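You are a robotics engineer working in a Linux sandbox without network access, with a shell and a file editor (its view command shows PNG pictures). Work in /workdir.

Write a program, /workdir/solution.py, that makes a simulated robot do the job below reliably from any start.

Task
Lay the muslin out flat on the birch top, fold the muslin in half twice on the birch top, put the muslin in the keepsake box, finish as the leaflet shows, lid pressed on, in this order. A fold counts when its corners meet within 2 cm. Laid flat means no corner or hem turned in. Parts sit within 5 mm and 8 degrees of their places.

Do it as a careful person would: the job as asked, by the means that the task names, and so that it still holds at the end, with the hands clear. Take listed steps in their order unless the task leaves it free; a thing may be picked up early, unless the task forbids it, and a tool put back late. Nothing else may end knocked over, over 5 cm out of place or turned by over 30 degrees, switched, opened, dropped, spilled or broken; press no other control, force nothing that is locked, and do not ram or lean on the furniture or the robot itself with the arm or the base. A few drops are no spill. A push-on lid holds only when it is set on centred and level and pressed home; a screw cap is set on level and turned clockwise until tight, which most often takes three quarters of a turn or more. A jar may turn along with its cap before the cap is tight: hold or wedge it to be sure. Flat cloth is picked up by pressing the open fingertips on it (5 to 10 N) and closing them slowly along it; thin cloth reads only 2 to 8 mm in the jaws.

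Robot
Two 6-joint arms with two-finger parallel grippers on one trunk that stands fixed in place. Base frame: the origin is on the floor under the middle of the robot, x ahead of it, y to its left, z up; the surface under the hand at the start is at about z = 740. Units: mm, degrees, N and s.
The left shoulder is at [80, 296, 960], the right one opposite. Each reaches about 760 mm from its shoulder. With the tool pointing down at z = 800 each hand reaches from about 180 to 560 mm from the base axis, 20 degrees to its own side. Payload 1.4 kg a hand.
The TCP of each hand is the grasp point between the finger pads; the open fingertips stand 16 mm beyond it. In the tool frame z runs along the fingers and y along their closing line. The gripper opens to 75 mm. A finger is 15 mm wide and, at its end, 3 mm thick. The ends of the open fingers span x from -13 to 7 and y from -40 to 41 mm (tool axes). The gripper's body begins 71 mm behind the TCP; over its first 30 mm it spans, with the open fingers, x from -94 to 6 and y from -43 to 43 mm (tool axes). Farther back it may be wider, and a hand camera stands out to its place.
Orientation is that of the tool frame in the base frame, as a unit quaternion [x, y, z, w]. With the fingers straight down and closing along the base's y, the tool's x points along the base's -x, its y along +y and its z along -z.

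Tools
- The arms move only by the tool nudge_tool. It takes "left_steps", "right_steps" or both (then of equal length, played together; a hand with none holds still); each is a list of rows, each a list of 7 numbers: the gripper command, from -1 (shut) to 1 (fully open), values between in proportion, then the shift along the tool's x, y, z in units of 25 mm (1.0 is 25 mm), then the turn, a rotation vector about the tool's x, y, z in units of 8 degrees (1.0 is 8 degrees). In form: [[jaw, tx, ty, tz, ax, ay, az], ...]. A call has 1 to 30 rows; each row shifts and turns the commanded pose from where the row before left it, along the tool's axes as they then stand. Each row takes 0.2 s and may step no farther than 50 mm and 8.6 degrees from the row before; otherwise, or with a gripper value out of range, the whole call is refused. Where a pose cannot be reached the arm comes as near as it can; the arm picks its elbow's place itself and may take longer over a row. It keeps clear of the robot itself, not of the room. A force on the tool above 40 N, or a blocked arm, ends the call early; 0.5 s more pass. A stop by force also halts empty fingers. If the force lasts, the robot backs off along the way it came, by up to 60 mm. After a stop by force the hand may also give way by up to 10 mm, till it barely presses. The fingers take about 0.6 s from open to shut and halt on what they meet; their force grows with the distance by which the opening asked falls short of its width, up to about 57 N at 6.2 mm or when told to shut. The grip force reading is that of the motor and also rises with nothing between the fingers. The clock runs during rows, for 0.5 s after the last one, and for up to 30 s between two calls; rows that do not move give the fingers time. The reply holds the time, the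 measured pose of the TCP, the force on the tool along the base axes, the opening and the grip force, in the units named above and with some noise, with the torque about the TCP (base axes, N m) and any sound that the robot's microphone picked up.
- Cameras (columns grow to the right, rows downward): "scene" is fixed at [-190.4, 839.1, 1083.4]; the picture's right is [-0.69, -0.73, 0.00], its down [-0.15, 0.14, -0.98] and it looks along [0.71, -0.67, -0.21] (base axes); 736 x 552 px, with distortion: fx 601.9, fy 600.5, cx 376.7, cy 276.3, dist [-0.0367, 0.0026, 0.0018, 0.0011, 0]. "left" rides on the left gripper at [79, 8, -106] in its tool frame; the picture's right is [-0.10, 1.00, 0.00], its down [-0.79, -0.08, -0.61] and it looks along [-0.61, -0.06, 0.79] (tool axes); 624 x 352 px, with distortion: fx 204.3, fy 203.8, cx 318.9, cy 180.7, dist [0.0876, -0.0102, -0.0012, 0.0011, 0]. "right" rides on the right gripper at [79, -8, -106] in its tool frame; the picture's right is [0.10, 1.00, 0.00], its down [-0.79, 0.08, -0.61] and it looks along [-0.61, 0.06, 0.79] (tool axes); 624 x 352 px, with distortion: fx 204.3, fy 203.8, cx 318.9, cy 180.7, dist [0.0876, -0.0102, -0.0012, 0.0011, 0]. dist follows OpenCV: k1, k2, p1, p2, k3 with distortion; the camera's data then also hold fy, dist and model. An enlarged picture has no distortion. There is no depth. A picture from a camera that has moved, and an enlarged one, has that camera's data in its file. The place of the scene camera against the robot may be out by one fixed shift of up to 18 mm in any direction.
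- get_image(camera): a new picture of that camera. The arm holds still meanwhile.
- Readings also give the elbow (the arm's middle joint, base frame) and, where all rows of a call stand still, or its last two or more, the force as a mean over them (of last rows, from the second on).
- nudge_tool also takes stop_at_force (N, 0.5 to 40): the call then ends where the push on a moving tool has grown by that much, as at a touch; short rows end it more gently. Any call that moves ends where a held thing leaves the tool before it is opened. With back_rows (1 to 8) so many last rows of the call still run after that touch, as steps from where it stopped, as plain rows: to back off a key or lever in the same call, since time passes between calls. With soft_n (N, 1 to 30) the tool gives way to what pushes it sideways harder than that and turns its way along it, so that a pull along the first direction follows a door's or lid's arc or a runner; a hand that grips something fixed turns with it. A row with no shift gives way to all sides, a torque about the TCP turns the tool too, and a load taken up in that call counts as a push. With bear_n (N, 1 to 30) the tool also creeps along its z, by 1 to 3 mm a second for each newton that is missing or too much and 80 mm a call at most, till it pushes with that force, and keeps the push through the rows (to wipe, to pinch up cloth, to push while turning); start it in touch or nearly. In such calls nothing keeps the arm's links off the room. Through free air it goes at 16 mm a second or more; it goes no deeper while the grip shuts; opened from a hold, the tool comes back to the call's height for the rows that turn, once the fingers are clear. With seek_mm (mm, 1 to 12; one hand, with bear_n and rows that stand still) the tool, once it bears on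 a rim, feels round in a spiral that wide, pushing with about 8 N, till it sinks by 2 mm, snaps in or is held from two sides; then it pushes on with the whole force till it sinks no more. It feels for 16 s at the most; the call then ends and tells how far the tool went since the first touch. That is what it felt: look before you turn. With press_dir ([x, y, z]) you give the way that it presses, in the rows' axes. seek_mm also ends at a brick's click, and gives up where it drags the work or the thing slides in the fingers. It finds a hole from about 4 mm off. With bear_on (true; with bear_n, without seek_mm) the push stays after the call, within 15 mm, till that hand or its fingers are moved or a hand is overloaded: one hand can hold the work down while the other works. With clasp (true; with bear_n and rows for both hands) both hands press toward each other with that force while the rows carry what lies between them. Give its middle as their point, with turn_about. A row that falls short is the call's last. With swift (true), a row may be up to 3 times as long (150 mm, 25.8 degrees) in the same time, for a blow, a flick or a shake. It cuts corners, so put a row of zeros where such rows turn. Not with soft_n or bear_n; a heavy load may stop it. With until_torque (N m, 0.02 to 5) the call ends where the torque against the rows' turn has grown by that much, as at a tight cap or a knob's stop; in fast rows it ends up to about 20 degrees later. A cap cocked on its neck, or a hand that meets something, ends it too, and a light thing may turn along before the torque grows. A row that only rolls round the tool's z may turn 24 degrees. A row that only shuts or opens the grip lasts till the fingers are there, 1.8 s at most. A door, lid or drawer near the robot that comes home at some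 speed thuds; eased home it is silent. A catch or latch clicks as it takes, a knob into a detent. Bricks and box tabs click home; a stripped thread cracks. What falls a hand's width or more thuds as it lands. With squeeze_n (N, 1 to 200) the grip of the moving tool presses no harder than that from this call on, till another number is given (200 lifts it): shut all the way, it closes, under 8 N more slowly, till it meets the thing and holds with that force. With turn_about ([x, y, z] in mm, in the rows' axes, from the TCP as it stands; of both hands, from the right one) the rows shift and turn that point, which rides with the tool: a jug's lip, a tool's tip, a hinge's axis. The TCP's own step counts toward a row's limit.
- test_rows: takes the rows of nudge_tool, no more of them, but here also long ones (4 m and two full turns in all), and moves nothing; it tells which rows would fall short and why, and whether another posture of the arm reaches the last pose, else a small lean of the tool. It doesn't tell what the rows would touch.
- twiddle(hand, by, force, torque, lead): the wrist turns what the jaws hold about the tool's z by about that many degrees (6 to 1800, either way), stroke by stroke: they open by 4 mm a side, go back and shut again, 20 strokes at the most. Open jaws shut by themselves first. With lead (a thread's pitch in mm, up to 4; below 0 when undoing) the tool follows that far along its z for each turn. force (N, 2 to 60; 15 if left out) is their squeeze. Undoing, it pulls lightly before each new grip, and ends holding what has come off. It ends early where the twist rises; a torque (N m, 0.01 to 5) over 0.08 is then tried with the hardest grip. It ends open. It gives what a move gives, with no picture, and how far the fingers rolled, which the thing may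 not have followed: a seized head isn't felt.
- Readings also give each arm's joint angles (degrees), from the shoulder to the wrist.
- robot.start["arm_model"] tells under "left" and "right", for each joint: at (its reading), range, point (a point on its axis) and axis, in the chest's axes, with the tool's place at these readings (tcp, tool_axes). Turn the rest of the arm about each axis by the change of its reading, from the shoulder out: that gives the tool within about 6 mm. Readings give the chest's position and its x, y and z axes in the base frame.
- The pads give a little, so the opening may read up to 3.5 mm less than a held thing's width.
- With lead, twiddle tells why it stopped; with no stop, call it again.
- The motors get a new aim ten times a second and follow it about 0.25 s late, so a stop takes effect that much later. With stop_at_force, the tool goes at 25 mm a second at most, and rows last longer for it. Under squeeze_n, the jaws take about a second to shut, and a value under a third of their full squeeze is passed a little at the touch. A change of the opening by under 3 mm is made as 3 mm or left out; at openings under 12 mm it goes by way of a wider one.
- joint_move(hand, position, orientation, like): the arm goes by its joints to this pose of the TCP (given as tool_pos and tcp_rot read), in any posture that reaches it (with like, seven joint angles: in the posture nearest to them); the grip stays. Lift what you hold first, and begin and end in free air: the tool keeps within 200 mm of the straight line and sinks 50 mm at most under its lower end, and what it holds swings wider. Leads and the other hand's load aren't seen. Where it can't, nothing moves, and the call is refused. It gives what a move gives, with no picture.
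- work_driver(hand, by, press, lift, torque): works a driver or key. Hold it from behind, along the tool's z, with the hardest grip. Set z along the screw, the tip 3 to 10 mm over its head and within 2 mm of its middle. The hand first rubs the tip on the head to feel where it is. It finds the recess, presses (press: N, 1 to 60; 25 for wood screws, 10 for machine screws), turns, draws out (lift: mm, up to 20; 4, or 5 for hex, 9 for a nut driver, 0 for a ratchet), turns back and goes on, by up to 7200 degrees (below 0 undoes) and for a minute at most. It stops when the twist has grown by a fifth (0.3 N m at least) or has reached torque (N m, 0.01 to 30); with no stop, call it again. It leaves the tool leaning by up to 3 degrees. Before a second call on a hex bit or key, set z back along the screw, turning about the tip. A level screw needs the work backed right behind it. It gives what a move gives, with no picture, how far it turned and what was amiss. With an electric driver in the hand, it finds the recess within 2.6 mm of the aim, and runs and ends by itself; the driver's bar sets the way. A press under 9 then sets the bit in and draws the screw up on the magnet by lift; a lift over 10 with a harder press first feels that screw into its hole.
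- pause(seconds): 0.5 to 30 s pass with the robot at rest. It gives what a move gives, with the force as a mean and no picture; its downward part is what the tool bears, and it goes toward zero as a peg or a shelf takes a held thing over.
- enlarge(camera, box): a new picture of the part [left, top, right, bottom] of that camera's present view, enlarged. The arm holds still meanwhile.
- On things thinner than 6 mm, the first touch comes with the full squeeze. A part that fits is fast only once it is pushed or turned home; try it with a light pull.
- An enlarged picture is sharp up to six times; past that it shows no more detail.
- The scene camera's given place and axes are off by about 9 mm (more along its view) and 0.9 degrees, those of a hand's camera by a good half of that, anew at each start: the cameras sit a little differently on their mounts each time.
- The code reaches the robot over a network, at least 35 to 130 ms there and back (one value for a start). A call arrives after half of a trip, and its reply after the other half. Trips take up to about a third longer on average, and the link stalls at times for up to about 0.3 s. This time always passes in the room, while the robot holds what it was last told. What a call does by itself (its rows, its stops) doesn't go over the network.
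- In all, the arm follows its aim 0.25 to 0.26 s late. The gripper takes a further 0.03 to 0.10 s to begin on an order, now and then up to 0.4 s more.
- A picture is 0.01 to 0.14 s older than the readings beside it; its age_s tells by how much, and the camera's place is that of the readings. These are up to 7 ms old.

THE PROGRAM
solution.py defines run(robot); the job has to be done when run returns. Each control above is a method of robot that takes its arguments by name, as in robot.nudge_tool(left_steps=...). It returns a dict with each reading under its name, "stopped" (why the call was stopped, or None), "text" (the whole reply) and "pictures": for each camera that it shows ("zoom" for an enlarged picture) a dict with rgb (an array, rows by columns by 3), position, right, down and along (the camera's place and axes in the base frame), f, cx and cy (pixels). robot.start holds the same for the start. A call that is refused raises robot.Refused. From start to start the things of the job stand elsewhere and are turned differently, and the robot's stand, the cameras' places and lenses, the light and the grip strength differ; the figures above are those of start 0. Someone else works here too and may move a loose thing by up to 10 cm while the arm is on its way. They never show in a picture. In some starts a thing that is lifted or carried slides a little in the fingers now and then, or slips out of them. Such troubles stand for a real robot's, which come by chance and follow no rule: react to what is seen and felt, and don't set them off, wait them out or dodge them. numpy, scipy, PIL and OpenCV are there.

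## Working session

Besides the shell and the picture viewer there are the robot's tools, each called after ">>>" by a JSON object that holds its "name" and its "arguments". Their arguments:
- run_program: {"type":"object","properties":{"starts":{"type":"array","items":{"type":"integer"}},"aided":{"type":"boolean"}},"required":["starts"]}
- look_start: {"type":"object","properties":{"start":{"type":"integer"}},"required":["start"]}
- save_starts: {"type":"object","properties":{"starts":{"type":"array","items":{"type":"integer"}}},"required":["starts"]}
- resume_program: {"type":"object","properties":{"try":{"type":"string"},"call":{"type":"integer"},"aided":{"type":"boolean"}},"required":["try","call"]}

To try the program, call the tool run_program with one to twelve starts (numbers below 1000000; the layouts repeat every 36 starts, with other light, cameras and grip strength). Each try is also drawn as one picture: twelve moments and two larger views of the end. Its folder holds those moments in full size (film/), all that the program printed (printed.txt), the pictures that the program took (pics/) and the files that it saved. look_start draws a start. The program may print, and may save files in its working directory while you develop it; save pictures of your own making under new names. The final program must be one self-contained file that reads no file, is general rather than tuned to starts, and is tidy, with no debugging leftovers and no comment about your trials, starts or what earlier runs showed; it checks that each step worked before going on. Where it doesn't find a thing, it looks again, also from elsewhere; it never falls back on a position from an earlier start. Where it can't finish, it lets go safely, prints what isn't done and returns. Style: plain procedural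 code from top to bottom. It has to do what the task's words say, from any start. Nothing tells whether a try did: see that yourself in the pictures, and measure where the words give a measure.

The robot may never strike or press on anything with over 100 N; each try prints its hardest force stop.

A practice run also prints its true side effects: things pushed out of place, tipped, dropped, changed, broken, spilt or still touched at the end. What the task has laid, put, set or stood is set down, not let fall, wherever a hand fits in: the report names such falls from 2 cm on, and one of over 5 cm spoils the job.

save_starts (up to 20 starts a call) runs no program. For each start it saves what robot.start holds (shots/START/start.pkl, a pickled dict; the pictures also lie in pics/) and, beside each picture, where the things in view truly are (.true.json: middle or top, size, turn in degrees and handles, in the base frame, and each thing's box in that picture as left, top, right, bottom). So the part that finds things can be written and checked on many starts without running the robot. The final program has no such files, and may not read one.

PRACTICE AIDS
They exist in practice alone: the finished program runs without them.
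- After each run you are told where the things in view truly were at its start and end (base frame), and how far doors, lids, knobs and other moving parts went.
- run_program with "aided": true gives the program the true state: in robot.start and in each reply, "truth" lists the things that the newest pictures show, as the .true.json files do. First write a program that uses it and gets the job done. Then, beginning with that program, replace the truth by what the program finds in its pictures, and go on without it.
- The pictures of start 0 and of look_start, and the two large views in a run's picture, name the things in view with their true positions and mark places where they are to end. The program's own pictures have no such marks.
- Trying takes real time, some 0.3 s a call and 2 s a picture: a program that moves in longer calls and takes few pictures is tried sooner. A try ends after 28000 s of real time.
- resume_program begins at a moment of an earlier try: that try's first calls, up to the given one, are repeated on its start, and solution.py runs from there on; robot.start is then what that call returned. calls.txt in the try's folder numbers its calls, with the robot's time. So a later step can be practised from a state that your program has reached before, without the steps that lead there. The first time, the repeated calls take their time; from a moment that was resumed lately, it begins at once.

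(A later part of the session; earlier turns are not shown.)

```bash
cd /workdir; cat -n src/p3_cloth.py | sed -n 331,600p
```

```text
   331	    """Pairs of tips, each with the doubt that they are neighbouring corners, and the way from the muslin to them."""
   332	    found = tips(views, edge)
   333	    for left, right in ((a, b) for a in found for b in found if a[0][1] > b[0][1] and 70 < distance(a[0], b[0]) < 300):
   334	        normal = np.cross(unit(left[0] - right[0]), Z)
   335	        across = (edge - left[0]) @ normal
   336	        doubt = left[2] + right[2] + min(across.max(), -across.min()) / 30 + min(abs(distance(left[0], right[0]) - 262) / 35, 2.5)
   337	        yield doubt, {'left': left, 'right': right}, bearing(-np.sign(across.mean()) * normal)
   338	
   339	
   340	def drop_in_lane(hand):
   341	    """Carries what one hand holds of the muslin over the lane and lets it down there."""
   342	    rotation = downward(-40 * SIDE[hand])
   343	    lift([hand], 150)
   344	    move(hand, *(leaning(hand, lane(x, y * SIDE[hand], z), rotation)
   345	                 for x, y, z in ((200, 0, 1080), (220, -30, 1020), (160, 20, 900), (60, 70, 790))), step=30)
   346	    let_go([hand], 0 * X)
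   347	
   348	
   349	def nearer_hand(point):
   350	    """The hand on that point's side of the lane; the other one is moved out of its way."""
   351	    hand = HANDS[int(point[1] < lane()[1])]
   352	    park(HANDS[hand == 'left'])
   353	    return hand
   354	
   355	
   356	def fetch_muslin(views, edge, dice, depth):
   357	    """Takes the muslin by one tip and brings it into the lane."""
   358	    for point, inward, _ in sorted(tips(views, edge), key=lambda tip: tip[2] + distance(tip[0], lane(130)) / 100 + dice()):
   359	        hand = nearer_hand(point)
   360	        pose = single_pose(hand, point + (8 + depth) * inward, inward, scoop(hand))
   361	        if pose:
   362	            return pinch({hand: pose}, True) and drop_in_lane(hand)
   363	    raise RuntimeError('the muslin lies out of reach')
   364	
   365	
   366	def shake_out(edge, poses, top_only=False):
   367	    """Hangs the muslin between the hands and lays it down again. True if both hands kept their hold."""
   368	    if not pinch(poses, top_only, spread(edge) > .45):
   369	        return False
   370	    half = hang(8 if is_square(edge) else 12)
   371	    held = [hand for hand in HANDS if holding(hand)]
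   372	    if len(held) == 2:
   373	        lay(half)
   374	    elif held:
   375	        park(HANDS[held[0] == 'left'], jaw=75)
   376	        drop_in_lane(held[0])
   377	    return len(held) == 2
   378	
   379	
   380	def leant_out(hand, ends, rotation, inward, lean):
   381	    """The pose with the fingers' ends there, leant against inward by that angle or as far as the arm allows."""
   382	    tries = (turn(angle * np.cross(inward, Z)) @ rotation for angle in np.linspace(lean, 0, 20))
   383	    poses = [(ends - axes @ [0, 0, FINGERTIP], axes) for axes in tries]
   384	    fitting = (pose for pose in poses if reachable(hand, pose, 8) and clear(pose, 0)
   385	               and forearm_reach(hand, pose) < STATE['home'][0][0] + 255)
   386	    return next(fitting, None) or leaning(hand, *poses[-1])
   387	
   388	
   389	def uncurl(hand, end, point, inward, gap):
   390	    """Takes a near (-1) or far (1) corner by its faces, if it stands up or lies on top, and bends it back until it is flat."""
   391	    tries = (pinch_pose(hand, point + 1.15 * gap * inward, bearing(inward) + 90 * SIDE[hand], pitch, -5 * SIDE[hand])
   392	             for pitch in (-6, 2, 10, 18, 26, 34))
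   393	    pose = next(filter(None, tries), None)
   394	    if not pose:
   395	        return
   396	    near = pose[0] + 16 * Z, pose[1]
   397	    if move(hand, raised(hand, pose, 70), near, jaw=min(56 + gap, 75), step=30):
   398	        home_in({hand: near}, 2, 2)
   399	        press_down({hand: pose})
   400	        shift(hand, 13 * Z, step=9)
   401	        grip([hand], 0)
   402	    if holding(hand):
   403	        start = at_height(placed(FINGERTIP * Z, where(hand)), TABLE)
   404	        poses = [leant_out(hand, start + run * inward + z * Z, pose[1], inward, lean) for run, z, lean in UNCURL]
   405	        move(hand, *poses[:4], step=18, rest=2)
   406	        move(hand, *poses[4:], step=18)
   407	        home_in({hand: poses[-1]}, 3, 1)
   408	        let_go([hand], -inward * (end < 0))
   409	    else:
   410	        lift([hand], 90, jaw=45)
   411	
   412	
   413	def catch_hem(poses, inward, height):
   414	    """Sweeps the inner fingers out to the outer ones, that high above the table, and shuts them on the hem between."""
   415	    near = {hand: (position + 16 * Z, rotation) for hand, (position, rotation) in poses.items()}
   416	    move_both({hand: raised(hand, pose, 80) for hand, pose in poses.items()}, jaw=60)
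   417	    if not move_both(near, step=25):
   418	        return
   419	    home_in(near, 2, 2)
   420	    press_down(poses)
   421	    hover = {hand: (where(hand)[0] + height * Z, where(hand)[1]) for hand in poses}
   422	    lift(poses, 13 + height, step=9)
   423	    home_in(hover, 2)
   424	    for width in (47, 33, 20):
   425	        move_both({hand: corrected(hand, (position - (30 - width / 2) * inward, rotation), 1)
   426	                   for hand, (position, rotation) in hover.items()}, jaw=width, step=8)
   427	    grip(poses, 0)
   428	
   429	
   430	def unroll_hem(edge):
   431	    """Takes the near hem by its faces with both hands, and bends it back until it is flat."""
   432	    ends = {hand: corners(edge)[-1, hand][0] for hand in HANDS}
   433	    across = unit(ends['left'] - ends['right'])
   434	    inward, axis = np.cross(across, Z), bearing(across)
   435	    poses = facing_poses(lambda hand, yaw, pitch: pinch_pose(hand, ends[hand] + 22 * inward - 20 * SIDE[hand] * across,
   436	                                                             yaw, pitch, 3 * SIDE[hand]), axis)
   437	    if not poses:
   438	        return
   439	    catch_hem(poses, inward, 4.5)
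   440	    if not all(map(holding, HANDS)):
   441	        catch_hem({hand: poses[hand] for hand in HANDS if not holding(hand)}, inward, 1)
   442	    if any(map(holding, HANDS)):
   443	        middle, half = at_height(sum(where(hand)[0] for hand in HANDS) / 2, TABLE), span() / 2 + 4
   444	        poses = [abreast(middle + run * inward + z * Z, half, lean, axis) for run, z, lean in UNROLL]
   445	        glide(poses[:5], rest=2)
   446	        glide(poses[5:])
   447	        let_go(HANDS, -X)
   448	    else:
   449	        lift(HANDS, 90, jaw=45)
   450	
   451	
   452	def drag_muslin(way, width=66):
   453	    """Presses both fingers on the muslin and slides all its layers along a way of spots, each with its turn."""
   454	    options = [(yaw, pitch) for yaw in range(-120, 91, 5) for pitch in (8, -6, -20, 20)]
   455	    for yaw, pitch in sorted(options, key=lambda option: abs(option[0] + way[-1][1] / 2 + 65) + 2 * abs(option[1] - 8)):
   456	        poses = [pinch_pose('left', spot, yaw + angle, pitch) for spot, angle in way]
   457	        if all(poses):
   458	            counts = [step_count(a, b, 18) for a, b in zip(poses, poses[1:])]
   459	            path = poses[:1] + [between(a, b, (i + 1) / count) for a, b, count in zip(poses, poses[1:], counts) for i in range(count)]
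   460	            if all(reachable('left', pose) and clear(pose, width) for pose in path):
   461	                break
   462	    else:
   463	        return False
   464	    near = path[0][0] + 14 * Z, path[0][1]
   465	    move('left', raised('left', near, 66), near, jaw=width)
   466	    home_in({'left': near}, 2)
   467	    press_down({'left': path[0]})
   468	    for pose in path + path[-1:] * 3:
   469	        position, rotation = corrected('left', pose, 1)
   470	        press = np.clip((distance(position, shoulder('left')) / 66) ** 2, 8, 24)    # the arm is stiffer close in
   471	        move('left', (at_height(position, where('left')[0][2] - press), rotation), step=3.5)
   472	        if pose is path[-1] and distance(where('left')[0], pose[0]) < 3:
   473	            break
   474	    lift(['left'], 80, step=20)
   475	    return True
   476	
   477	
   478	def twist_muslin(edge, angle):
   479	    """Turns the muslin on the table, and draws it into the lane."""
   480	    park('right')
   481	    return drag_muslin([(rectangle(edge)[0][0], 0), (lane(150, 25), angle)])
   482	
   483	
   484	def in_lane(edge):
   485	    middle, rotation = rectangle(edge)[0]
   486	    return np.all(abs(middle - lane(160)) < [45, 35, 1]) and abs(bearing(rotation[:, 0])) < 16
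   487	
   488	
   489	def open_further(views, edge, stuck, first, dice):
   490	    """Shakes the muslin out by its likeliest pair of corners. The longer it has been stuck, the more else is tried."""
   491	    depth, near_cost = 6 + 18 * (stuck % 4 in (1, 2) and spread(edge) < .57), 1.5 if first or stuck else 2.5
   492	    options = sorted(corner_pairs(views, edge), key=lambda pair: pair[0] + abs(wrap(pair[2], 180)) / 90
   493	                     + near_cost * (abs(pair[2]) > 125) + dice() * min(stuck / 2, 3))
   494	    for doubt, ends, side in options if stuck < 7 else []:
   495	        poses = abs(wrap(side, 180)) < 85 and pair_poses(ends, depth)
   496	        if poses:
   497	            return shake_out(edge, poses, stuck % 2 == 1)
   498	        if stuck and doubt < 3 and spread(edge) > .5 and 45 < abs(side) < 125 and twist_muslin(edge, -np.clip(side, -80, 80)):
   499	            return False
   500	    return fetch_muslin(views, edge, dice, depth)
   501	
   502	
   503	def far_hem(edge):
   504	    """The ends of the far hem as tips, drawn in along it where a corner is turned."""
   505	    ends = {}
   506	    for hand in HANDS:
   507	        point, inward, gap = corners(edge)[1, hand]
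   508	        along = turn(45 * SIDE[hand] * Z) @ inward
   509	        nearest = np.argmin(distance(edge, point + (14 + 1.4 * np.clip(gap - 6, 0, 20)) * along))
   510	        ends[hand] = edge[nearest] - 14 * along, inward
   511	    return ends
   512	
   513	
   514	def uncurl_corners(views, edge):
   515	    """Bends back the corners that are curled up. True if there were any."""
   516	    curled = [(hand, end, point, inward, gap) for (end, hand), (point, inward, gap) in corners(edge).items()
   517	              if gap > 9 and stands_up(views[(hand == 'left') == (end > 0)], point + gap * inward, .81 - .03 * end)]
   518	    for corner in curled:
   519	        uncurl(*corner)
   520	    return bool(curled)
   521	
   522	
   523	def flatten(stuck=0):
   524	    """Works on the muslin until it lies flat in the lane, and gives its outline then."""
   525	    dice, best, spare, unrolled, uncurled = np.random.default_rng(stuck).random, 0, 0, False, False
   526	    for attempt, _ in enumerate(LOOKS):
   527	        views, edge = see_muslin()
   528	        flat = is_square(edge) and flaw(edge) <= np.clip(attempt / 4 - 2, 0, 6) + spare
   529	        spare = max(spare, 3 * flat)
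   530	        if not unrolled and hem_rolled(views, edge):
   531	            unroll_hem(edge)
   532	            unrolled = True
   533	        elif flat and in_lane(edge):
   534	            return edge
   535	        elif is_square(edge) and not uncurled and uncurl_corners(views, edge):
   536	            uncurled = True
   537	        else:
   538	            gained = spread(edge) > best + .04 or stuck == 7 or is_square(edge)
   539	            stuck, best = (stuck * (attempt == 0), spread(edge)) if gained else (stuck + 1, best - .03)
   540	            poses = is_square(edge) and pair_poses(far_hem(edge), 8)
   541	            if shake_out(edge, poses) if poses else open_further(views, edge, stuck, attempt < 2, dice):
   542	                unrolled, uncurled, best = False, False, best * (not poses)
   543	    raise RuntimeError('the muslin does not lie flat')
   544	
   545	
   546	def middle_line(edge):
   547	    """The middles of the muslin's left and right hem."""
   548	    found = corners(edge)
   549	    return {hand: (found[-1, hand][0] + found[1, hand][0]) / 2 for hand in HANDS}
   550	
   551	
   552	def pinch_middle(edge):
   553	    """Takes the muslin at both ends of its middle line. Gives those ends, or None.
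   554	
   555	    Where a hand has missed, the finger that has dragged the hem along is raised for the next try.
   556	    """
   557	    spots, dips = middle_line(edge), dict.fromkeys(HANDS, 0.)
   558	    for _ in range(4):
   559	        across = unit(spots['left'] - spots['right'])
   560	        poses = facing_poses(lambda hand, yaw, pitch: pinch_pose(hand, spots[hand] - 14 * SIDE[hand] * across, yaw, pitch,
   561	                                                                 -SIDE[hand] * dips[hand]), bearing(across))
   562	        if poses and pinch(poses):
   563	            return spots
   564	        edge = see_muslin()[1]
   565	        if not poses or not is_square(edge):
   566	            break
   567	        before, spots = spots, middle_line(edge)
   568	        dips = {hand: dips[hand] + np.clip((spots[hand] - before[hand])[0] / 8, -1.2, 1.2) for hand in HANDS}
   569	    return None
   570	
   571	
   572	def fold_once(edge):
   573	    """Lifts the muslin by its middle line, so that it hangs double, and lays it down. True if the hands kept hold."""
   574	    spots = pinch_middle(edge)
   575	    if not spots:
   576	        return False
   577	    half, middle, axis = span() / 2 + 3, (spots['left'] + spots['right']) / 2, bearing(spots['left'] - spots['right'])
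   578	    move_both(abreast(middle + 60 * Z, half, 0, axis), step=25)
   579	    glide([abreast(middle + part * (lane(230) - middle) + z * Z, half, part * LEAN, 90 + (1 - part) * (axis - 90))
   580	           for part, z in ((0, 100), (.1, 135), (.4, 160), (.7, 165), (1, 165))], rest=2)
   581	    glide([abreast(lane(230 - run, 0, TABLE + z), half, LEAN) for run, z in FIRST_FOLD])
   582	    held = all(map(holding, HANDS))
   583	    let_go(HANDS, -X)
   584	    return held
```

```bash
cd /workdir; cat src/p4_parts.py
```

```text
# ---------------------------------------------------------------- finding the parts

STANDING = (10, 10, 2, 4, 4, 10)                    # how far a pose may be off: shifts and turns
FALLEN = (15, 15, 12, 15, 15, 15)
LEVEL = (15, 15, .7, .1, .1, 10)
IN_HAND = (4, 4, 3, 5, 5, 5)


def over(name, points, margin=0.):
    """Which points lie within a thing's outline, seen from above."""
    return np.all(abs((points - THINGS[name][0]) @ THINGS[name][1])[..., :2] < np.divide(SIZE[name][:2], 2) + margin, -1)


def resting_heights(name, points):
    """About how high a thing would stand at these points."""
    if name == 'box':
        return np.full(points.shape[:-1], TABLE)
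    in_box = {'lid': 62, 'tray': 38}.get(name) or np.where('tray' in THINGS and over('tray', points), 44, 14)
    return TABLE + np.where(over('box', points), in_box, 3)


def roundness(view, pixels, radius):
    """How well the picture's edges run round each point of a grid, at that many cells from it."""
    slopes = [np.gradient(cv2.GaussianBlur(np.log(sample(view['rgb'][..., i], pixels) + .1), (0, 0), .6)) for i in (0, 2)]
    field = sum((a + 1j * b) ** 2 for a, b in slopes) / (sum(a * a + b * b for a, b in slopes) + .002)
    local = ground((0, 0), (24, 24), 0, 1)[..., :2] @ [1, 1j]
    ring = (abs(abs(local) - radius) < .8) * np.exp(2j * np.angle(local))
    return sum(cv2.filter2D(part(field), -1, part(ring) / abs(ring).sum()) for part in (np.real, np.imag))


def search(name, views, target):
    """The pose in which a thing best explains the views, best near target, and how well (up to 1)."""
    size, step, own = np.array(SIZE[name]), 6. if COLOUR[name] == 'blue' else 2.5, COLOUR[name]
    grid = ground(target if name == 'box' else STATE['home'][0] + [55, -320, 0], (430, 970), TABLE, step)
    grid[..., 2] = resting_heights(name, grid)
    pixels = [project(view, grid + size[2] * (.5 if name == 'brick' else .95) * Z) for view in views]
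    others = {'blue': ['wood'], 'red': ['wood', 'white', 'blue', 'green']}.get(own, ['wood', 'blue', 'green', 'red'])
    votes = np.array([np.where(sample(colour(view, own), at) > 0, 1, -1 * np.any(
        [sample(colour(view, hue), at) > 0 for hue in others], 0)) for view, at in zip(views, pixels)])
    evidence = np.float32(votes.sum(0) / np.maximum(abs(votes).sum(0), 1))
    alike = {'box': 'lid', 'lid': 'box', 'tin': 'tray'}.get(name)
    if alike and not over('box', THINGS['tray' if name == 'tin' else 'lid'][0], 108 * (name != 'tin')):
        evidence[over(alike, grid)] = 0
    local, matches = ground((0, 0), [2 * step * np.ceil(size.max() * .75 / step + 6)] * 2, 0, step), {}
    for yaw in range(0, SYMMETRY[name], 6 if size.max() > 100 else 15):
        beyond = np.max((abs(local @ turn(yaw * Z)) - size / 2)[..., :2], -1) + step * (name == 'tin')
        inside, ring = beyond < 0, (beyond > 2 * step) & (beyond < 5 * step)
        pattern = np.float32(inside / inside.sum() - ring / ring.sum()) / 2
        matches[yaw] = cv2.filter2D(evidence, -1, pattern, borderType=cv2.BORDER_CONSTANT)
    if name == 'tin':
        rings = [cv2.dilate(roundness(view, at, size[0] / 2 / step), np.ones((3, 3))) for view, at in zip(views, pixels)]
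        matches[0] = np.where(over('box', grid), np.mean(rings, 0) * (evidence > 0) * .8, matches[0])
    unlikely = np.maximum(distance(grid, target) - 120, 0) / 700
    yaw = max(matches, key=lambda yaw: np.max(matches[yaw] - unlikely))
    best = np.argmax(matches[yaw] - unlikely)
    return (grid.reshape(-1, 3)[best], turn(wrap(yaw, SYMMETRY[name]) * Z)), matches[yaw].flat[best]


def fit(name, views, pose, spread, reaches=(9, 7, 5, 3, 3)):
    """Moves a pose until the thing's outline lies on its borders, in the last view's frame. None if they don't bear it out."""
    spread = np.r_[spread, .4, 1.5 * np.tile(BACKLASH, len(views) - 1)]
    x = np.zeros(len(spread))

    def eyes(x):
        return [camera(view, None, play) for view, play in zip(views, [*x[7:].reshape(-1, 6), 0])]

    def view_gaps(x):
        return [gaps(view, part, nudged(pose, x), eye) + x[6] for view, part, eye in zip(views, seen, eyes(x))]

    for reach in reaches:
        seen = [seen_borders(view, name, nudged(pose, x), eye, reach) for view, eye in zip(views, eyes(x))]
        x = improve(lambda x: (np.concatenate(view_gaps(x)), x / spread), x, reach / 5)
    counts = [np.sum(abs(gap) < 1.2) for gap in view_gaps(x)]
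    return nudged(pose, x) if counts[-1] >= 18 and min(counts) >= 8 and sum(counts) >= 20 * len(views) else None


def look(hand, target, yaw, back=135):
    """A picture, taken facing about along yaw, that shows the target just short of the fingertips."""
    tries = [(splay, pitch, roll) for splay in range(-45, 46, 15) for pitch in range(-32, 50, 8) for roll in (0, 12, 24)]
    for splay, pitch, roll in sorted(tries, key=lambda option: np.dot(np.square(option), (1, 1, 2))):
        rotation = downward(yaw + splay, pitch, -roll)
        pose = target - rotation @ [25 - back / 3, 0, back], rotation
        if reachable(hand, pose, 5) and clear(pose, 75, 20):
            move(hand, pose, jaw=75, rest=2)
            break
    return picture(hand)


def doubt(name, pose):
    return LEVEL if name == 'box' else FALLEN if over('box', pose[0], SIZE[name][1] / 2) else STANDING


def recognise(name, views, target):
    pose, match = search(name, views, target)
    guesses = [(pose[0], turn(yaw * Z) @ pose[1]) for yaw in range(0, 180, 45 if name == 'brick' else 180) if match > .5]
    if name != 'box' and name in THINGS and over('box', THINGS[name][0]):
        guesses.append(THINGS[name])
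    fits = list(filter(None, (fit(name, views, guess, doubt(name, guess)) for guess in guesses)))
    if fits:
        THINGS[name] = max(fits, key=lambda pose: sum(len(seen_borders(view, name, pose, camera(view), 2)[0]) for view in views))
    return bool(fits)


def locate(hand, name):
    """Looks for a thing where it was last seen and then all over the hand's side. Gives the views that show it."""
    home = STATE['home'][0]
    places = [(THINGS[name][0] + SIZE[name][2] / 2 * Z, 200 if COLOUR[name] == 'blue' else 135)] if name in THINGS else []
    places += [(home + [x, y, 0], 200) for y in {'left': (-260, 0), 'right': (-620, -340)}[hand] for x in (180, 30)]
    for target, back in places:
        views = [look(hand, target, azimuth(hand, target) / 2 + splay, back) for splay in (-20, 20)]
        if recognise(name, views, target):
            return views
    return None


# ---------------------------------------------------------------- carrying the parts

GRIPS = {                                           # how high the fingers end; the thing's width at each yaw of the hand
    'tray': (7, {0: 49.3, 180: 49.3}), 'brick': (13, {0: 25, 90: 45, 180: 25, 270: 45}),
    'tin': (12, dict.fromkeys(range(0, 360, 15), 41)), 'lid': (27, dict.fromkeys(range(0, 360, 15), 27.5))}


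def upright(pose):
    return pose[0], turn(bearing(pose[1][:, 0]) * Z)


def facing(rotation):
    return bearing(rotation[:, 1]) - 90


def grasp_options(hand, name, final):
    """Ways of taking a thing, each with a cost: the hand's pose, the thing's width there, and the opening."""
    (height, widths), (position, rotation) = GRIPS[name], THINGS[name]
    for side, width in widths.items():
        yaw = bearing(rotation[:, 0]) + side
        away, crosswise = wrap(yaw - azimuth(hand, position)), width > min(widths.values())
        if abs(away) > 115 or final and crosswise:
            continue
        ends = placed(height * Z, THINGS[name]) - 8 * (name == 'tray') * heading(yaw)
        cost = 400 * crosswise + (wrap(yaw) if final else away / 2) ** 2 / 10
        for pitch in range(-40, 41, 5):
            for roll in (0, -8, 8, -16, 16, -24, 24):
                axes = downward(yaw, pitch, roll)
                for room, extra in ((26, 0), (14, 300)):
                    yield cost + extra + pitch ** 2 + 6 * roll ** 2, (ends - axes @ [0, 0, FINGERTIP], axes), width, min(width + room, 75)


def plan(hand, name, goal, final):
    """A way of taking a thing, and the thing's pose at the goal, that the arm reaches with room to spare."""
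    start = upright(THINGS[name])
    period = SYMMETRY[name] if final or COLOUR[name] in ('blue', 'white') else 15

    def free(pose, jaw):
        return reachable(hand, pose, 5) and reachable(hand, (pose[0] + 45 * Z, pose[1]), 2) and clear(pose, jaw, 3, name)

    for _, grasp, width, jaw in sorted(grasp_options(hand, name, final), key=lambda option: option[0]):
        if free(grasp, jaw):
            spins = [goal[1] @ turn(k * Z) @ start[1].T for k in range(0, 360, period)]
            spin = min(spins, key=lambda spin: abs(wrap(facing(spin @ grasp[1]) - (not final) * azimuth(hand, goal[0]) / 2)))
            end = goal[0] + spin @ (grasp[0] - start[0]), spin @ grasp[1]
            if reachable(hand, end, 5) if final else free(end, jaw):
                return grasp, width, jaw, (goal[0], spin @ start[1])
    return None


def lower(hand, pose, beyond=0.):
    """Lowers the hand in short steps to that pose, or beyond it, till it is held up. Gives how much too high it stays."""
    before = where(hand)[0][2], aimed(hand)[0][2]
    while aimed(hand)[0][2] > before[1] - 13:
        z = where(hand)[0][2]
        rest = z - pose[0][2] + beyond
        step = min(rest, np.clip(rest - 30, 4, 12))
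        if rest < 1.5 or not move(hand, corrected(hand, (at_height(pose[0], z - step), pose[1])), step=8):
            break
        if where(hand)[0][2] < before[0] - 2:
            before = where(hand)[0][2], aimed(hand)[0][2]
    return where(hand)[0][2] - pose[0][2]


def holds(hand):
    return JAW[hand] == 0 and abs(opening(hand) + 1 - STATE['width']) < 4.5


def note_grasp(hand, pose):
    position, rotation = where(hand)
    STATE['grasp'] = rotation.T @ (pose[0] - position), rotation.T @ pose[1]


def in_hand(hand):
    """Where the held thing is."""
    pose = where(hand)
    return placed(STATE['grasp'][0], pose), pose[1] @ STATE['grasp'][1]


def hand_for(pose, above=0.):
    """The hand's pose that brings the held thing to that pose, or so far above it."""
    rotation = pose[1] @ STATE['grasp'][1].T
    return pose[0] + above * Z - rotation @ STATE['grasp'][0], rotation


def release(hand, room):
    """Stops pressing, opens the fingers by that much beyond the thing's width, and lifts them off it."""
    if aimed(hand)[0][2] < where(hand)[0][2] - 4:
        move(hand, where(hand), step=12)
    grip([hand], min(STATE['width'] + room, 75))
    lift([hand], 30, step=10)
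    lift([hand], 60)


def take(hand, name, goal, final=False):
    """Finds a thing and takes it. Gives the pose that it is to have at the goal, or None."""
    views = locate(hand, name)
    way = views and plan(hand, name, goal, final)
    if not way:
        return None
    grasp, _, jaw, _ = way
    move(hand, raised(hand, grasp, 100), raised(hand, grasp, 50), jaw=jaw, rest=2)
    seen = fit(name, views + [picture(hand)], THINGS[name], doubt(name, THINGS[name]), (5, 3, 3))
    if not seen:
        return None
    THINGS[name] = seen
    grasp, STATE['width'], jaw, goal = plan(hand, name, goal, final) or way
    move(hand, raised(hand, grasp, 50), raised(hand, grasp, 30), step=20, jaw=jaw)
    if lower(hand, grasp) < 5:
        grip([hand], 0)
        note_grasp(hand, upright(seen))
    if holds(hand):
        return goal
    release(hand, jaw - STATE['width'])
    return None


def carry(hand, name, *poses):
    """Moves the hand through these poses. False, with the hand lifted, if the thing has slipped out of it."""
    for pose in poses:
        move(hand, leaning(hand, *pose), step=22)
        position, rotation = upright(in_hand(hand))
        THINGS[name] = at_height(position, resting_heights(name, position)), rotation
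        if not holds(hand):
            release(hand, 20)
            return False
    return True


def set_down(hand, name, goal):
    """Carries the held thing low over the table to that pose and sets it down."""
    height = 90 if over('box', THINGS[name][0], SIZE[name][1] / 2) else 42
    up = at_height(aimed(hand)[0], hand_for(goal, height)[0][2]), aimed(hand)[1]
    if not carry(hand, name, up, hand_for(goal, height), hand_for(goal, 18)):
        return False
    lower(hand, hand_for(goal), 12)
    release(hand, 20)
    THINGS[name] = goal
    return True


def bring(name, spot):
    """Sets a thing down at that spot, with the hand on its side or else with the other one."""
    for attempt in range(7):
        hand = HANDS[bool(THINGS[name][0][1] < STATE['middle'][1] + 50) != (attempt % 3 == 2)]
        goal = take(hand, name, (spot, np.eye(3)))
        done = goal and set_down(hand, name, goal)
        park(hand)
        if done:
            return
    raise RuntimeError(f'the {name} could not be moved')


# ---------------------------------------------------------------- packing

SEATS = {'tray': (70.8, 0, 36), 'tin': (69.5, 0, 39.5), 'brick': (69, 81.2, 39.5), 'lid': (0, 0, 55)}
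HOVER = {'tray': 48, 'tin': 30, 'brick': 30, 'lid': 42}


def seat(name, like=None):
    """A part's place in the box, turned as nearly like that pose as its symmetry allows."""
    yaw = wrap(bearing(THINGS['box'][1][:, 0]), 90)
    spin = 0 if like is None else bearing(like[1][:, 0]) - yaw
    position = placed(SEATS[name], (THINGS['box'][0], turn(yaw * Z)))
    return position, turn((yaw + spin - wrap(spin, SYMMETRY[name])) * Z)


def look_at_held(name):
    """Notes from a picture how the held part truly sits in the hand. Gives that view."""
    view = picture('left')
    seen = fit(name, [view], in_hand('left'), IN_HAND)
    if seen:
        note_grasp('left', seen)
    return view


def insert(name, goal):
    """Lines the held part up over its place and lowers it. True if it has come down all the way."""
    for _ in range(4):
        home_in({'left': hand_for(goal, HOVER[name])}, .8, 2)
        THINGS['box'] = fit('box', [look_at_held(name)], THINGS['box'], (1.5, 4, .5, .1, .1, 1)) or THINGS['box']
        goal = seat(name, goal)
        if np.all(abs(in_hand('left')[0] - goal[0])[:2] < [2, .6]) or not holds('left'):
            break
    short = 4 * (name == 'brick')                   # the fingers don't fit into the brick's compartment
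    high = holds('left') and lower('left', hand_for(goal, short), 0 if short else 10)
    return holds('left') and -7 < high < 3.5


def hook_lid(goal):
    """Lowers the tilted lid's near right corner past the box's, draws it against the box, and levels it there."""
    def hand_at(across, height, tilt):
        return hand_for((goal[0] + [across, across, height], turn(tilt * unit(X - Y)) @ goal[1]))

    move('left', hand_at(-6, 42, 5))
    home_in({'left': hand_at(-6, 42, 5)}, 2, 2)
    look_at_held('lid')
    lower('left', hand_at(-6, 19, 5))
    for way in ((-2, 19, 5), (2, 19, 5), (5, 19, 5), (6, 16, 4), (7, 13, 2.5), (8, 10, 1), (9, 7, 0), (9, 4, 0)):
        move('left', corrected('left', hand_at(*way)), step=8)
    high = holds('left') and lower('left', (at_height(where('left')[0], hand_at(0, 0, 0)[0][2]), hand_at(0, 0, 0)[1]), 10)
    THINGS['box'] = at_height(in_hand('left')[0], TABLE), THINGS['box'][1]
    return holds('left') and high < 2


def press_home():
    """Pushes the held lid down, harder and harder, until it snaps on."""
    for _ in range(8):
        if STATE['snapped'] or not shift('left', -8 * Z, step=8, rest=1):
            break
    return STATE['snapped']


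def seated(name):
    """Whether the part is seen to sit in its place."""
    views = [look('left', seat(name)[0] + SIZE[name][2] * Z, yaw, 170 if name == 'lid' else 120) for yaw in (-25, 15)]
    THINGS['box'] = fit('box', views, THINGS['box'], LEVEL) or THINGS['box']
    goal = seat(name)
    seen = fit(name, views, goal, (3, 3, 4, 6, 6, 4), (6, 4, 3, 3))
    THINGS[name] = seen or goal
    return bool(seen) and np.linalg.norm(seen[0] - goal[0]) < 5 and np.linalg.norm(turn_vector(seen[1] @ goal[1].T)) < 7


def pack(name):
    """Takes a part with the left hand and sets it in its place. True if it then sits there."""
    goal = take('left', name, seat(name), True)
    if not goal:
        return False
    hover = hand_for(goal, 97 - SEATS[name][2])
    if not carry('left', name, raised('left', aimed('left'), 25)):
        return False
    look_at_held(name)
    beside = hover[0] + (placed([0, -125 - SIZE[name][1] / 2, 0], THINGS['box']) - goal[0])[1] * Y
    if not carry('left', name, (beside, hover[1]), hover):
        return False
    for _ in range(3):
        if not carry('left', name, hand_for(goal, HOVER[name])):
            return False
        if hook_lid(goal) and press_home() if name == 'lid' else insert(name, goal):
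            release('left', 6)
            return seated(name) and (name != 'lid' or STATE['snapped'])
    if holds('left'):
        set_down('left', name, (STATE['middle'], goal[1]))
    return False


def put_in_place(name):
    for _ in range(6):
        if distance(THINGS[name][0], STATE['middle']) > 40:
            bring(name, STATE['middle'])
        locate('left', 'box')
        done = pack(name) or over('box', THINGS[name][0]) and name != 'lid' and seated(name)
        park('left')
        if done:
            return
    raise RuntimeError(f'the {name} is not in its place')
```

```bash
cd /workdir; cat src/p5_brink.py src/p6_job.py
```

```text
# ---------------------------------------------------------------- folding at the table's edge

SCOOP_END = [(62, -8, 75), (52, -40, 75), (10, -40, 75), (9, -3, 75), (7, -1, 18)]
SCOOP_CORNER = [(66, -8, 75), (56, -43, 75), (7, -43, 75), (9, -33, 75), (17, -18, 75), (19, -2, 75), (18, 0, 18)]
FOLD_UP = [(0, 16, 1), (.03, 31, 1), (.08, 47, .96), (.14, 61, .84), (.22, 74, .64), (.31, 84, .36), (.4, 91, .04), (.5, 94, -.3)]
HOLD = 80.                                          # how far from the first crease the strip's end is held
FOLD_OVER = [(.58, 90, 26), (.66, 84, 34), (.74, 76, 43), (.82, 66, 51), (.89, 55, 57), (.95, 42, 57), (1, 24, 57)]
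STOW_UP = [(0, 20, 1), (15, 60, .9), (35, 110, .75), (50, 170, .6), (60, 235, .5)]
STOW_DOWN = [(-28, 235, -25), (-33, 200, -33), (-33, 175, -35), (-22, 145, -35), (-2, 120, -35), (18, 95, -35), (38, 70, -33),
             (54, 50, -30), (62, 34, -26)]


def brink(along, out=0.):
    """A point at the table's left edge, or that far beyond it."""
    return placed([along, out, 0], STATE['brink'])


def find_brink():
    """Finds the table's left edge, where the light top gives way to the darker floor."""
    STATE['brink'] = STATE['home'][0] + [-145, 165, 0], turn(30 * Z)
    view = look('left', brink(110, -40), 20, 200)
    grid = ground((110, 0), (160, 120), 0, 1.)
    level = cv2.GaussianBlur(np.log(sample(view['rgb'][..., 1], project(view, placed(grid, STATE['brink']))) + .05), (0, 0), 1.5)
    points = grid[np.arange(len(grid)), np.argmin(np.gradient(level, axis=1), 1), :2]
    slope, offset = theilslopes(points[:, 1], points[:, 0], method='joint')[:2]
    if np.median(abs(points @ [-slope, 1] - offset)) > 3:
        raise RuntimeError("the table's edge was not found")
    STATE['brink'] = brink(0, offset), turn((30 + bearing([1, slope])) * Z)


def watch_muslin(spot):
    """The left hand's views of the muslin from two sides of that spot, and its outline."""
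    views = [look('left', np.maximum(spot, [TRUNK_FRONT + 130, 0, 0]), yaw, 190) for yaw in (-50, 30)]
    return views, muslin_outline(views, spot)


def folded(edge, folds, yaw, slack=22):
    """Whether the outline is that of the muslin folded in half so many times."""
    if edge is None:
        return False
    excess = rectangle(edge, yaw)[1] - [MUSLIN / 2, MUSLIN / folds]
    return np.all(abs(excess) < slack) and spread(edge) > .4 / folds


def creases(views, edge):
    """The area of the lines that show well within the outline, where a layer ends short or is turned back."""
    grid = ground(edge.mean(0), (340, 340), TABLE + 5, 1.)
    inner = cv2.distanceTransform(filled(edge, grid), cv2.DIST_L2, 5) > 12
    levels = [np.log(sample(view['rgb'][..., 1], project(view, grid)) + .05) for view in views]
    slopes = [np.hypot(*np.gradient(cv2.GaussianBlur(level, (0, 0), 1.5))) for level in levels]
    return np.sum(inner & (np.max(slopes, 0) > .017))


def draw_muslin(edge, folds, yaw, goal, goal_yaw):
    """Drags the folded muslin, which faces about along yaw, till it faces along goal_yaw with its lead at the goal.

    The strip's lead is its left end, and the packet's is where the corners meet. It is reckoned from the opposite
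    side, since what hangs over the table's edge looks shorter than it is.
    """
    lead = (0, 1) if folds == 1 else (1, -1)
    for attempt in range(8):
        if not folded(edge, folds, yaw, 35):
            break
        (middle, rotation), size = rectangle(edge, yaw)
        point = middle + rotation[:, :2] @ (([MUSLIN / 2 + 4, MUSLIN / folds + 8] - size / 2) * lead)
        yaw = bearing(rotation[:, 0])
        spin = wrap(goal_yaw - yaw)
        off = np.r_[((point - goal) @ STATE['brink'][1])[:2], spin]
        if np.all(abs(off) < np.multiply([12, 5, 7 * folds], 1 + attempt / 6)):
            return edge
        way = goal + turn(spin * Z) @ (middle - point) - middle
        if folds == 1:
            stops, spots = [(0 * X, 0), (way, spin)], np.outer([60, 30, 0], np.sign(way @ rotation[:, 1]) * rotation[:, 1])
        else:
            stops, spots = [(0 * X, 0), (min(way[0] + 20, 0) * X, 0), (way, spin)], np.outer([0, 20, 35], X)
        if not any(drag_muslin([(middle + run + turn(angle * Z) @ spot, angle) for run, angle in stops]) for spot in spots):
            break
        edge, yaw = watch_muslin(middle + way)[1], yaw + spin
    return None


def swing_packet(edge, yaw, goal_yaw):
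    """Turns the packet by drawing it round in an arc, with the fingers pressing its corners together. Gives its outline."""
    middle, rotation = rectangle(edge, yaw)[0]
    yaw = bearing(rotation[:, 0])
    for aside in (60, 100):
        pivot = middle + 60 * heading(yaw - 45) - aside * Y
        arc = [(pivot + 98 * heading(yaw - 45 + angle), angle) for angle in np.linspace(0, goal_yaw - yaw, 10)]
        if drag_muslin([(middle + 50 * heading(yaw - 45), 0)] + arc, 34):
            return watch_muslin(pivot + 48 * heading(goal_yaw - 45))[1]
    return None


def tipped(ends, lean, stance):
    """The left hand's pose with its fingers' ends there, leant to the right about the way that it faces."""
    yaw, pitch = stance[1:3]
    rotation = turn(lean * heading(yaw)) @ downward(yaw, pitch)
    return ends - rotation @ [0, 0, FINGERTIP], rotation


def scooping(spot, stance, out, z, width):
    """The leant pose, opened that wide, in which the lower finger's end is so far beyond and above that spot."""
    z = max(z, 16 + 75 * np.sin(np.radians(stance[3])))
    position, rotation = tipped(spot + out * heading(stance[1] + 90) + z * Z, stance[3], stance)
    return position + width / 2 * np.sign(rotation[2, 1]) * rotation[:, 1], rotation


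def choose_stance(depth, steps, way_on, wanted):
    """Where along the edge, and with what yaw, pitch and lean, the left hand can take an overhang and go on from it.

    The muslin's middle, which lies depth from the edge, must be clear of the trunk, and its side clear of the box.
    """
    options = [(along, yaw, pitch, lean) for along in range(55, 106, 10) for yaw in range(6, 31, 4)
               for pitch in range(0, 26, 5) for lean in (-56, -50, -42, -34)]
    for stance in sorted(options, key=lambda stance: np.linalg.norm(np.subtract(stance, wanted) / [15, 6, 10, 6])):
        along, yaw = stance[:2]
        poses = [scooping(brink(along), stance, *step) for step in steps]
        poses += [tipped(brink(along) - back * heading(yaw + 90) + z * Z, lean, stance) for back, z, lean in way_on]
        room = along + 2.7 * (yaw - 30) < 82 and (brink(along) - depth * heading(yaw + 90))[0] > TRUNK_FRONT + 40
        if room and all(reachable('left', pose, 4) for pose in poses):
            return stance
    raise RuntimeError("the table's edge is out of reach")


def take_overhang(point, stance, steps):
    """Lifts the overhang on one finger, where the line through that point crosses the edge, and shuts the other on it."""
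    out, beyond = heading(stance[1] + 90), STATE['brink'][1][:, 1]
    spot = point + (brink(0) - point) @ beyond / (out @ beyond) * out
    aside, below, *rise, shut = (scooping(spot, stance, *step) for step in steps)
    move('left', leaning('left', *tipped(spot + 45 * out + 50 * Z, .6 * stance[3], stance)), aside, below, jaw=75, step=20)
    home_in({'left': below}, 2)
    for pose in rise:
        move('left', corrected('left', pose, 1), step=8)
    for part in np.linspace(0, 1, 4)[1:]:
        move('left', corrected('left', between(rise[-1], shut, part), 1), jaw=75 + part * (steps[-1][2] - 75), step=6)
    grip(['left'], 0)
    if holding('left') and opening('left') < 8:
        return True
    grip(['left'], 30)
    shift('left', 50 * out + 30 * Z, step=15)
    lift(['left'], 70)
    return False


def strip_end(guess, axes, side):
    """Looks down on the strip's left (1) or right (-1) end. Gives the point that is to be held there, or to lie there."""
    edge = muslin_outline([picture('left')], guess)
    if edge is None:
        return guess
    local = (edge - guess) @ axes
    beside = local[(abs(side * local[:, 1] + 25) < 15) & (abs(local[:, 0] + HOLD) < 25), 0]
    end = local[(abs(local[:, 0] + HOLD - 100) < 20) & (abs(local[:, 1]) < 25), 1]
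    return guess + axes @ [np.median(beside) + HOLD, np.median(end), 0] if min(len(beside), len(end)) > 8 else guess


def strip_ends(edge, yaw):
    """The points of the strip's left and right end that lie on the line along which it is held."""
    found = corners(edge, yaw)
    return [found[-1, hand][0] + HOLD * unit(found[1, hand][0] - found[-1, hand][0]) for hand in HANDS]


def fold_again(edge):
    """Draws the strip's left end over the table's edge, takes it there, and turns it over onto the right end.

    Gives views of the muslin then, its outline, and the way that it faces.
    """
    stance = choose_stance(110, SCOOP_END, [(222 * part, z, lean) for part, z, lean in FOLD_OVER], (70, 26, 12, -52))
    along, yaw, pitch, lean = stance
    length = distance(*strip_ends(edge, 0))
    for _ in range(3):
        edge = draw_muslin(edge, 1, yaw / 2, brink(along, 31), yaw)
        if edge is None:
            break
        left, right = strip_ends(edge, yaw)
        axes = turn((bearing(left - right) - 90) * Z)
        stance = along, bearing(axes[:, 0]), pitch, lean
        if take_overhang(left, stance, SCOOP_END):
            start = at_height(placed(FINGERTIP * Z, where('left')), TABLE)
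            lap = np.array([(start - left) @ axes[:, 0], length - (start - right) @ axes[:, 1] - 6, 0])

            def arc(end, way):
                return [leaning('left', *tipped(start + part * (end + axes @ lap - start) + z * Z, angle, stance))
                        for part, z, angle in way]

            play({'left': arc(right, [(part, z, share * lean) for part, z, share in FOLD_UP] + FOLD_OVER[:3])}, rest=2)
            right = strip_end(right, axes, -1)
            poses = arc(right, FOLD_OVER[3:])
            play({'left': poses})
            home_in({'left': poses[-1]}, 1.5)
            let_go(['left'], -axes[:, 1])
            return *watch_muslin(right + 68 * axes[:, 1]), stance[1]
        edge = watch_muslin((left + right) / 2)[1]
    return [], None, yaw


def stow_muslin(edge, yaw):
    """Draws the packet's four corners over the table's edge, takes them together, and lays the packet in the box."""
    stance = choose_stance(56, SCOOP_CORNER, [(back, z, -45 * share) for back, z, share in STOW_UP], (55, 26, 12, -52))
    facing = stance[1] + 135
    edge = swing_packet(edge, yaw, facing)
    for _ in range(3):
        edge = draw_muslin(edge, 2, facing, brink(stance[0], 48), facing)
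        if edge is None:
            break
        corner, inward, _ = corners(edge, facing)[1, 'right']
        stance = stance[0], bearing(inward) + 90, *stance[2:]
        if take_overhang(corner, stance, SCOOP_CORNER):
            start = placed(FINGERTIP * Z, where('left'))
            play({'left': [leaning('left', *tipped(start + back * inward + z * Z, share * stance[3], stance))
                           for back, z, share in STOW_UP]}, rest=2)
            way = 0, bearing(THINGS['box'][1][:, 0]) + 45, 20
            poses = [leaning('left', *tipped(THINGS['box'][0] - 6 * heading(way[1]) + run * heading(way[1] + 90) + z * Z, lean, way))
                     for run, z, lean in STOW_DOWN]
            move('left', *poses, step=22)
            home_in({'left': poses[-1]}, 3, 2)
            held = holding('left')
            grip(['left'], 24)
            shift('left', 12 * heading(way[1] + 90) + 26 * Z, step=10)
            lift(['left'], 90, step=30)
            return held
        edge = watch_muslin(corner + 96 * inward)[1]
    return False


# ---------------------------------------------------------------- the job

PARKED = np.array([160, 245, 0])                    # where the box stands meanwhile, from its own place


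def slide_box(spot):
    """Draws the box along the table to that spot by its right wall."""
    for attempt in range(4):
        if not locate('left', 'box'):
            break
        position, rotation = THINGS['box'] = THINGS['box'][0], seat('lid')[1]
        if distance(position, spot) < 12 and abs(bearing(rotation[:, 0])) < 4:
            park('left')
            return
        far = distance(shoulder('left'), spot) > 450
        grasp = pitched('left', placed([-10, -102, 52], THINGS['box']), bearing(rotation[:, 0]), 12 * far)
        move('left', raised('left', grasp, 100), raised('left', grasp, 40), jaw=30)
        if lower('left', grasp) < 8:
            grip(['left'], 0)
            note_grasp('left', THINGS['box'])
            goal = hand_for((spot, np.eye(3)))
            move('left', corrected('left', goal, 1), step=15)
            home_in({'left': goal}, 3, 2)
            THINGS['box'] = upright((at_height(in_hand('left')[0], TABLE), in_hand('left')[1]))
            grip(['left'], 30)
        lift(['left'], 60)
    raise RuntimeError('the box could not be moved')


def clear_lane():
    """Moves the lid to the right and the box to the left, which leaves room for the muslin between them."""
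    home = STATE['home'][0]
    STATE['middle'] = np.array([max(home[0] - 25, 320), max(home[1] - 315, -20), TABLE])
    for name in ('tray', 'tin', 'brick'):
        if not locate('right', name):
            raise RuntimeError(f'the {name} was not found')
    x = max(home[0] - 65, 265)
    y = max([home[1] - 560] + [THINGS[name][0][1] + 148 for name in ('tin', 'brick') if THINGS[name][0][0] < x + 146])
    bring('lid', np.array([x, y, TABLE + 5]))
    tray_end = placed([[x, y, 0] for x in (-28, 28) for y in (-100, 100)], THINGS['tray'])[:, 1].max()
    STATE['lane'] = np.array([max(home[0] - 105, 255), max(home[1] - 225, tray_end + 170), TABLE])
    slide_box(home + PARKED)


def stowed():
    """Whether the muslin is seen to lie within the box."""
    if not locate('left', 'box'):
        raise RuntimeError('the box was not found')
    views = [look('left', placed([-20, 0, 10], THINGS['box']), yaw, 190) for yaw in (-25, 15)]
    edge = muslin_outline(views, THINGS['box'][0])
    return edge is not None and np.all(over('box', edge, 8))


def retrieve_muslin():
    """Takes the muslin by its top layer, wherever it lies on the left side, and lets it down in the lane."""
    for attempt in range(4):
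        views = [look('left', spot, yaw, 190) for spot in (brink(80, -110), THINGS['box'][0]) for yaw in (-40, 25)]
        edge = muslin_outline(views, brink(80, -110))
        if edge is None or edge[:, 1].max() < lane(0, 260)[1]:
            return
        for point, inward, _ in sorted(tips(views, edge), key=lambda tip: tip[0][1] - tip[0][0]):
            pose = single_pose('left', point + (30 + 10 * attempt) * inward, inward)
            if pose:
                if pinch({'left': pose}, True):
                    drop_in_lane('left')
                break


def pack_muslin():
    """Lays the muslin flat, folds it twice and puts it in the box. A step that spoils it sends it back to the start."""
    for attempt in range(6):
        if not fold_once(flatten(min(attempt, 1))):
            continue
        views, edge = see_muslin()
        if not (folded(edge, 1, 0, 14) and rectangle(edge)[1][0] < 144 and creases(views, edge) < 170 + 40 * attempt):
            continue
        park('right')
        slide_box(STATE['home'][0] + PARKED)
        views, edge, yaw = fold_again(edge)
        if folded(edge, 2, yaw) and creases(views, edge) < 550 + 200 * attempt:
            slide_box(STATE['home'][0] + PARKED)
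            if stow_muslin(edge, yaw) and stowed():
                return
        retrieve_muslin()
    raise RuntimeError('the muslin could not be folded and put in the box')


def withdraw():
    """Sets down whatever a hand holds, and takes both hands clear."""
    for hand in HANDS:
        if JAW[hand] == 0 and opening(hand) > 8:
            lower(hand, (at_height(where(hand)[0], TABLE + FINGERTIP), where(hand)[1]))
        grip([hand], 75)
        lift([hand], 100)
        park(hand)


def run(robot):
    to_do = ['muslin', 'tray', 'tin', 'brick', 'lid']
    begin(robot)
    try:
        calibrate()
        STATE['home'] = THINGS['box']
        clear_lane()
        find_brink()
        pack_muslin()
        to_do.remove('muslin')
        slide_box(STATE['home'][0])
        while to_do:
            put_in_place(to_do[0])
            to_do.pop(0)
        print('Done: the muslin is folded, the box is packed and its lid is pressed on.')
    except (RuntimeError, robot.Refused) as trouble:
        print(f'Stopped, because {trouble}. Not in place: {", ".join(to_do) or "the box"}.')
        withdraw()
```

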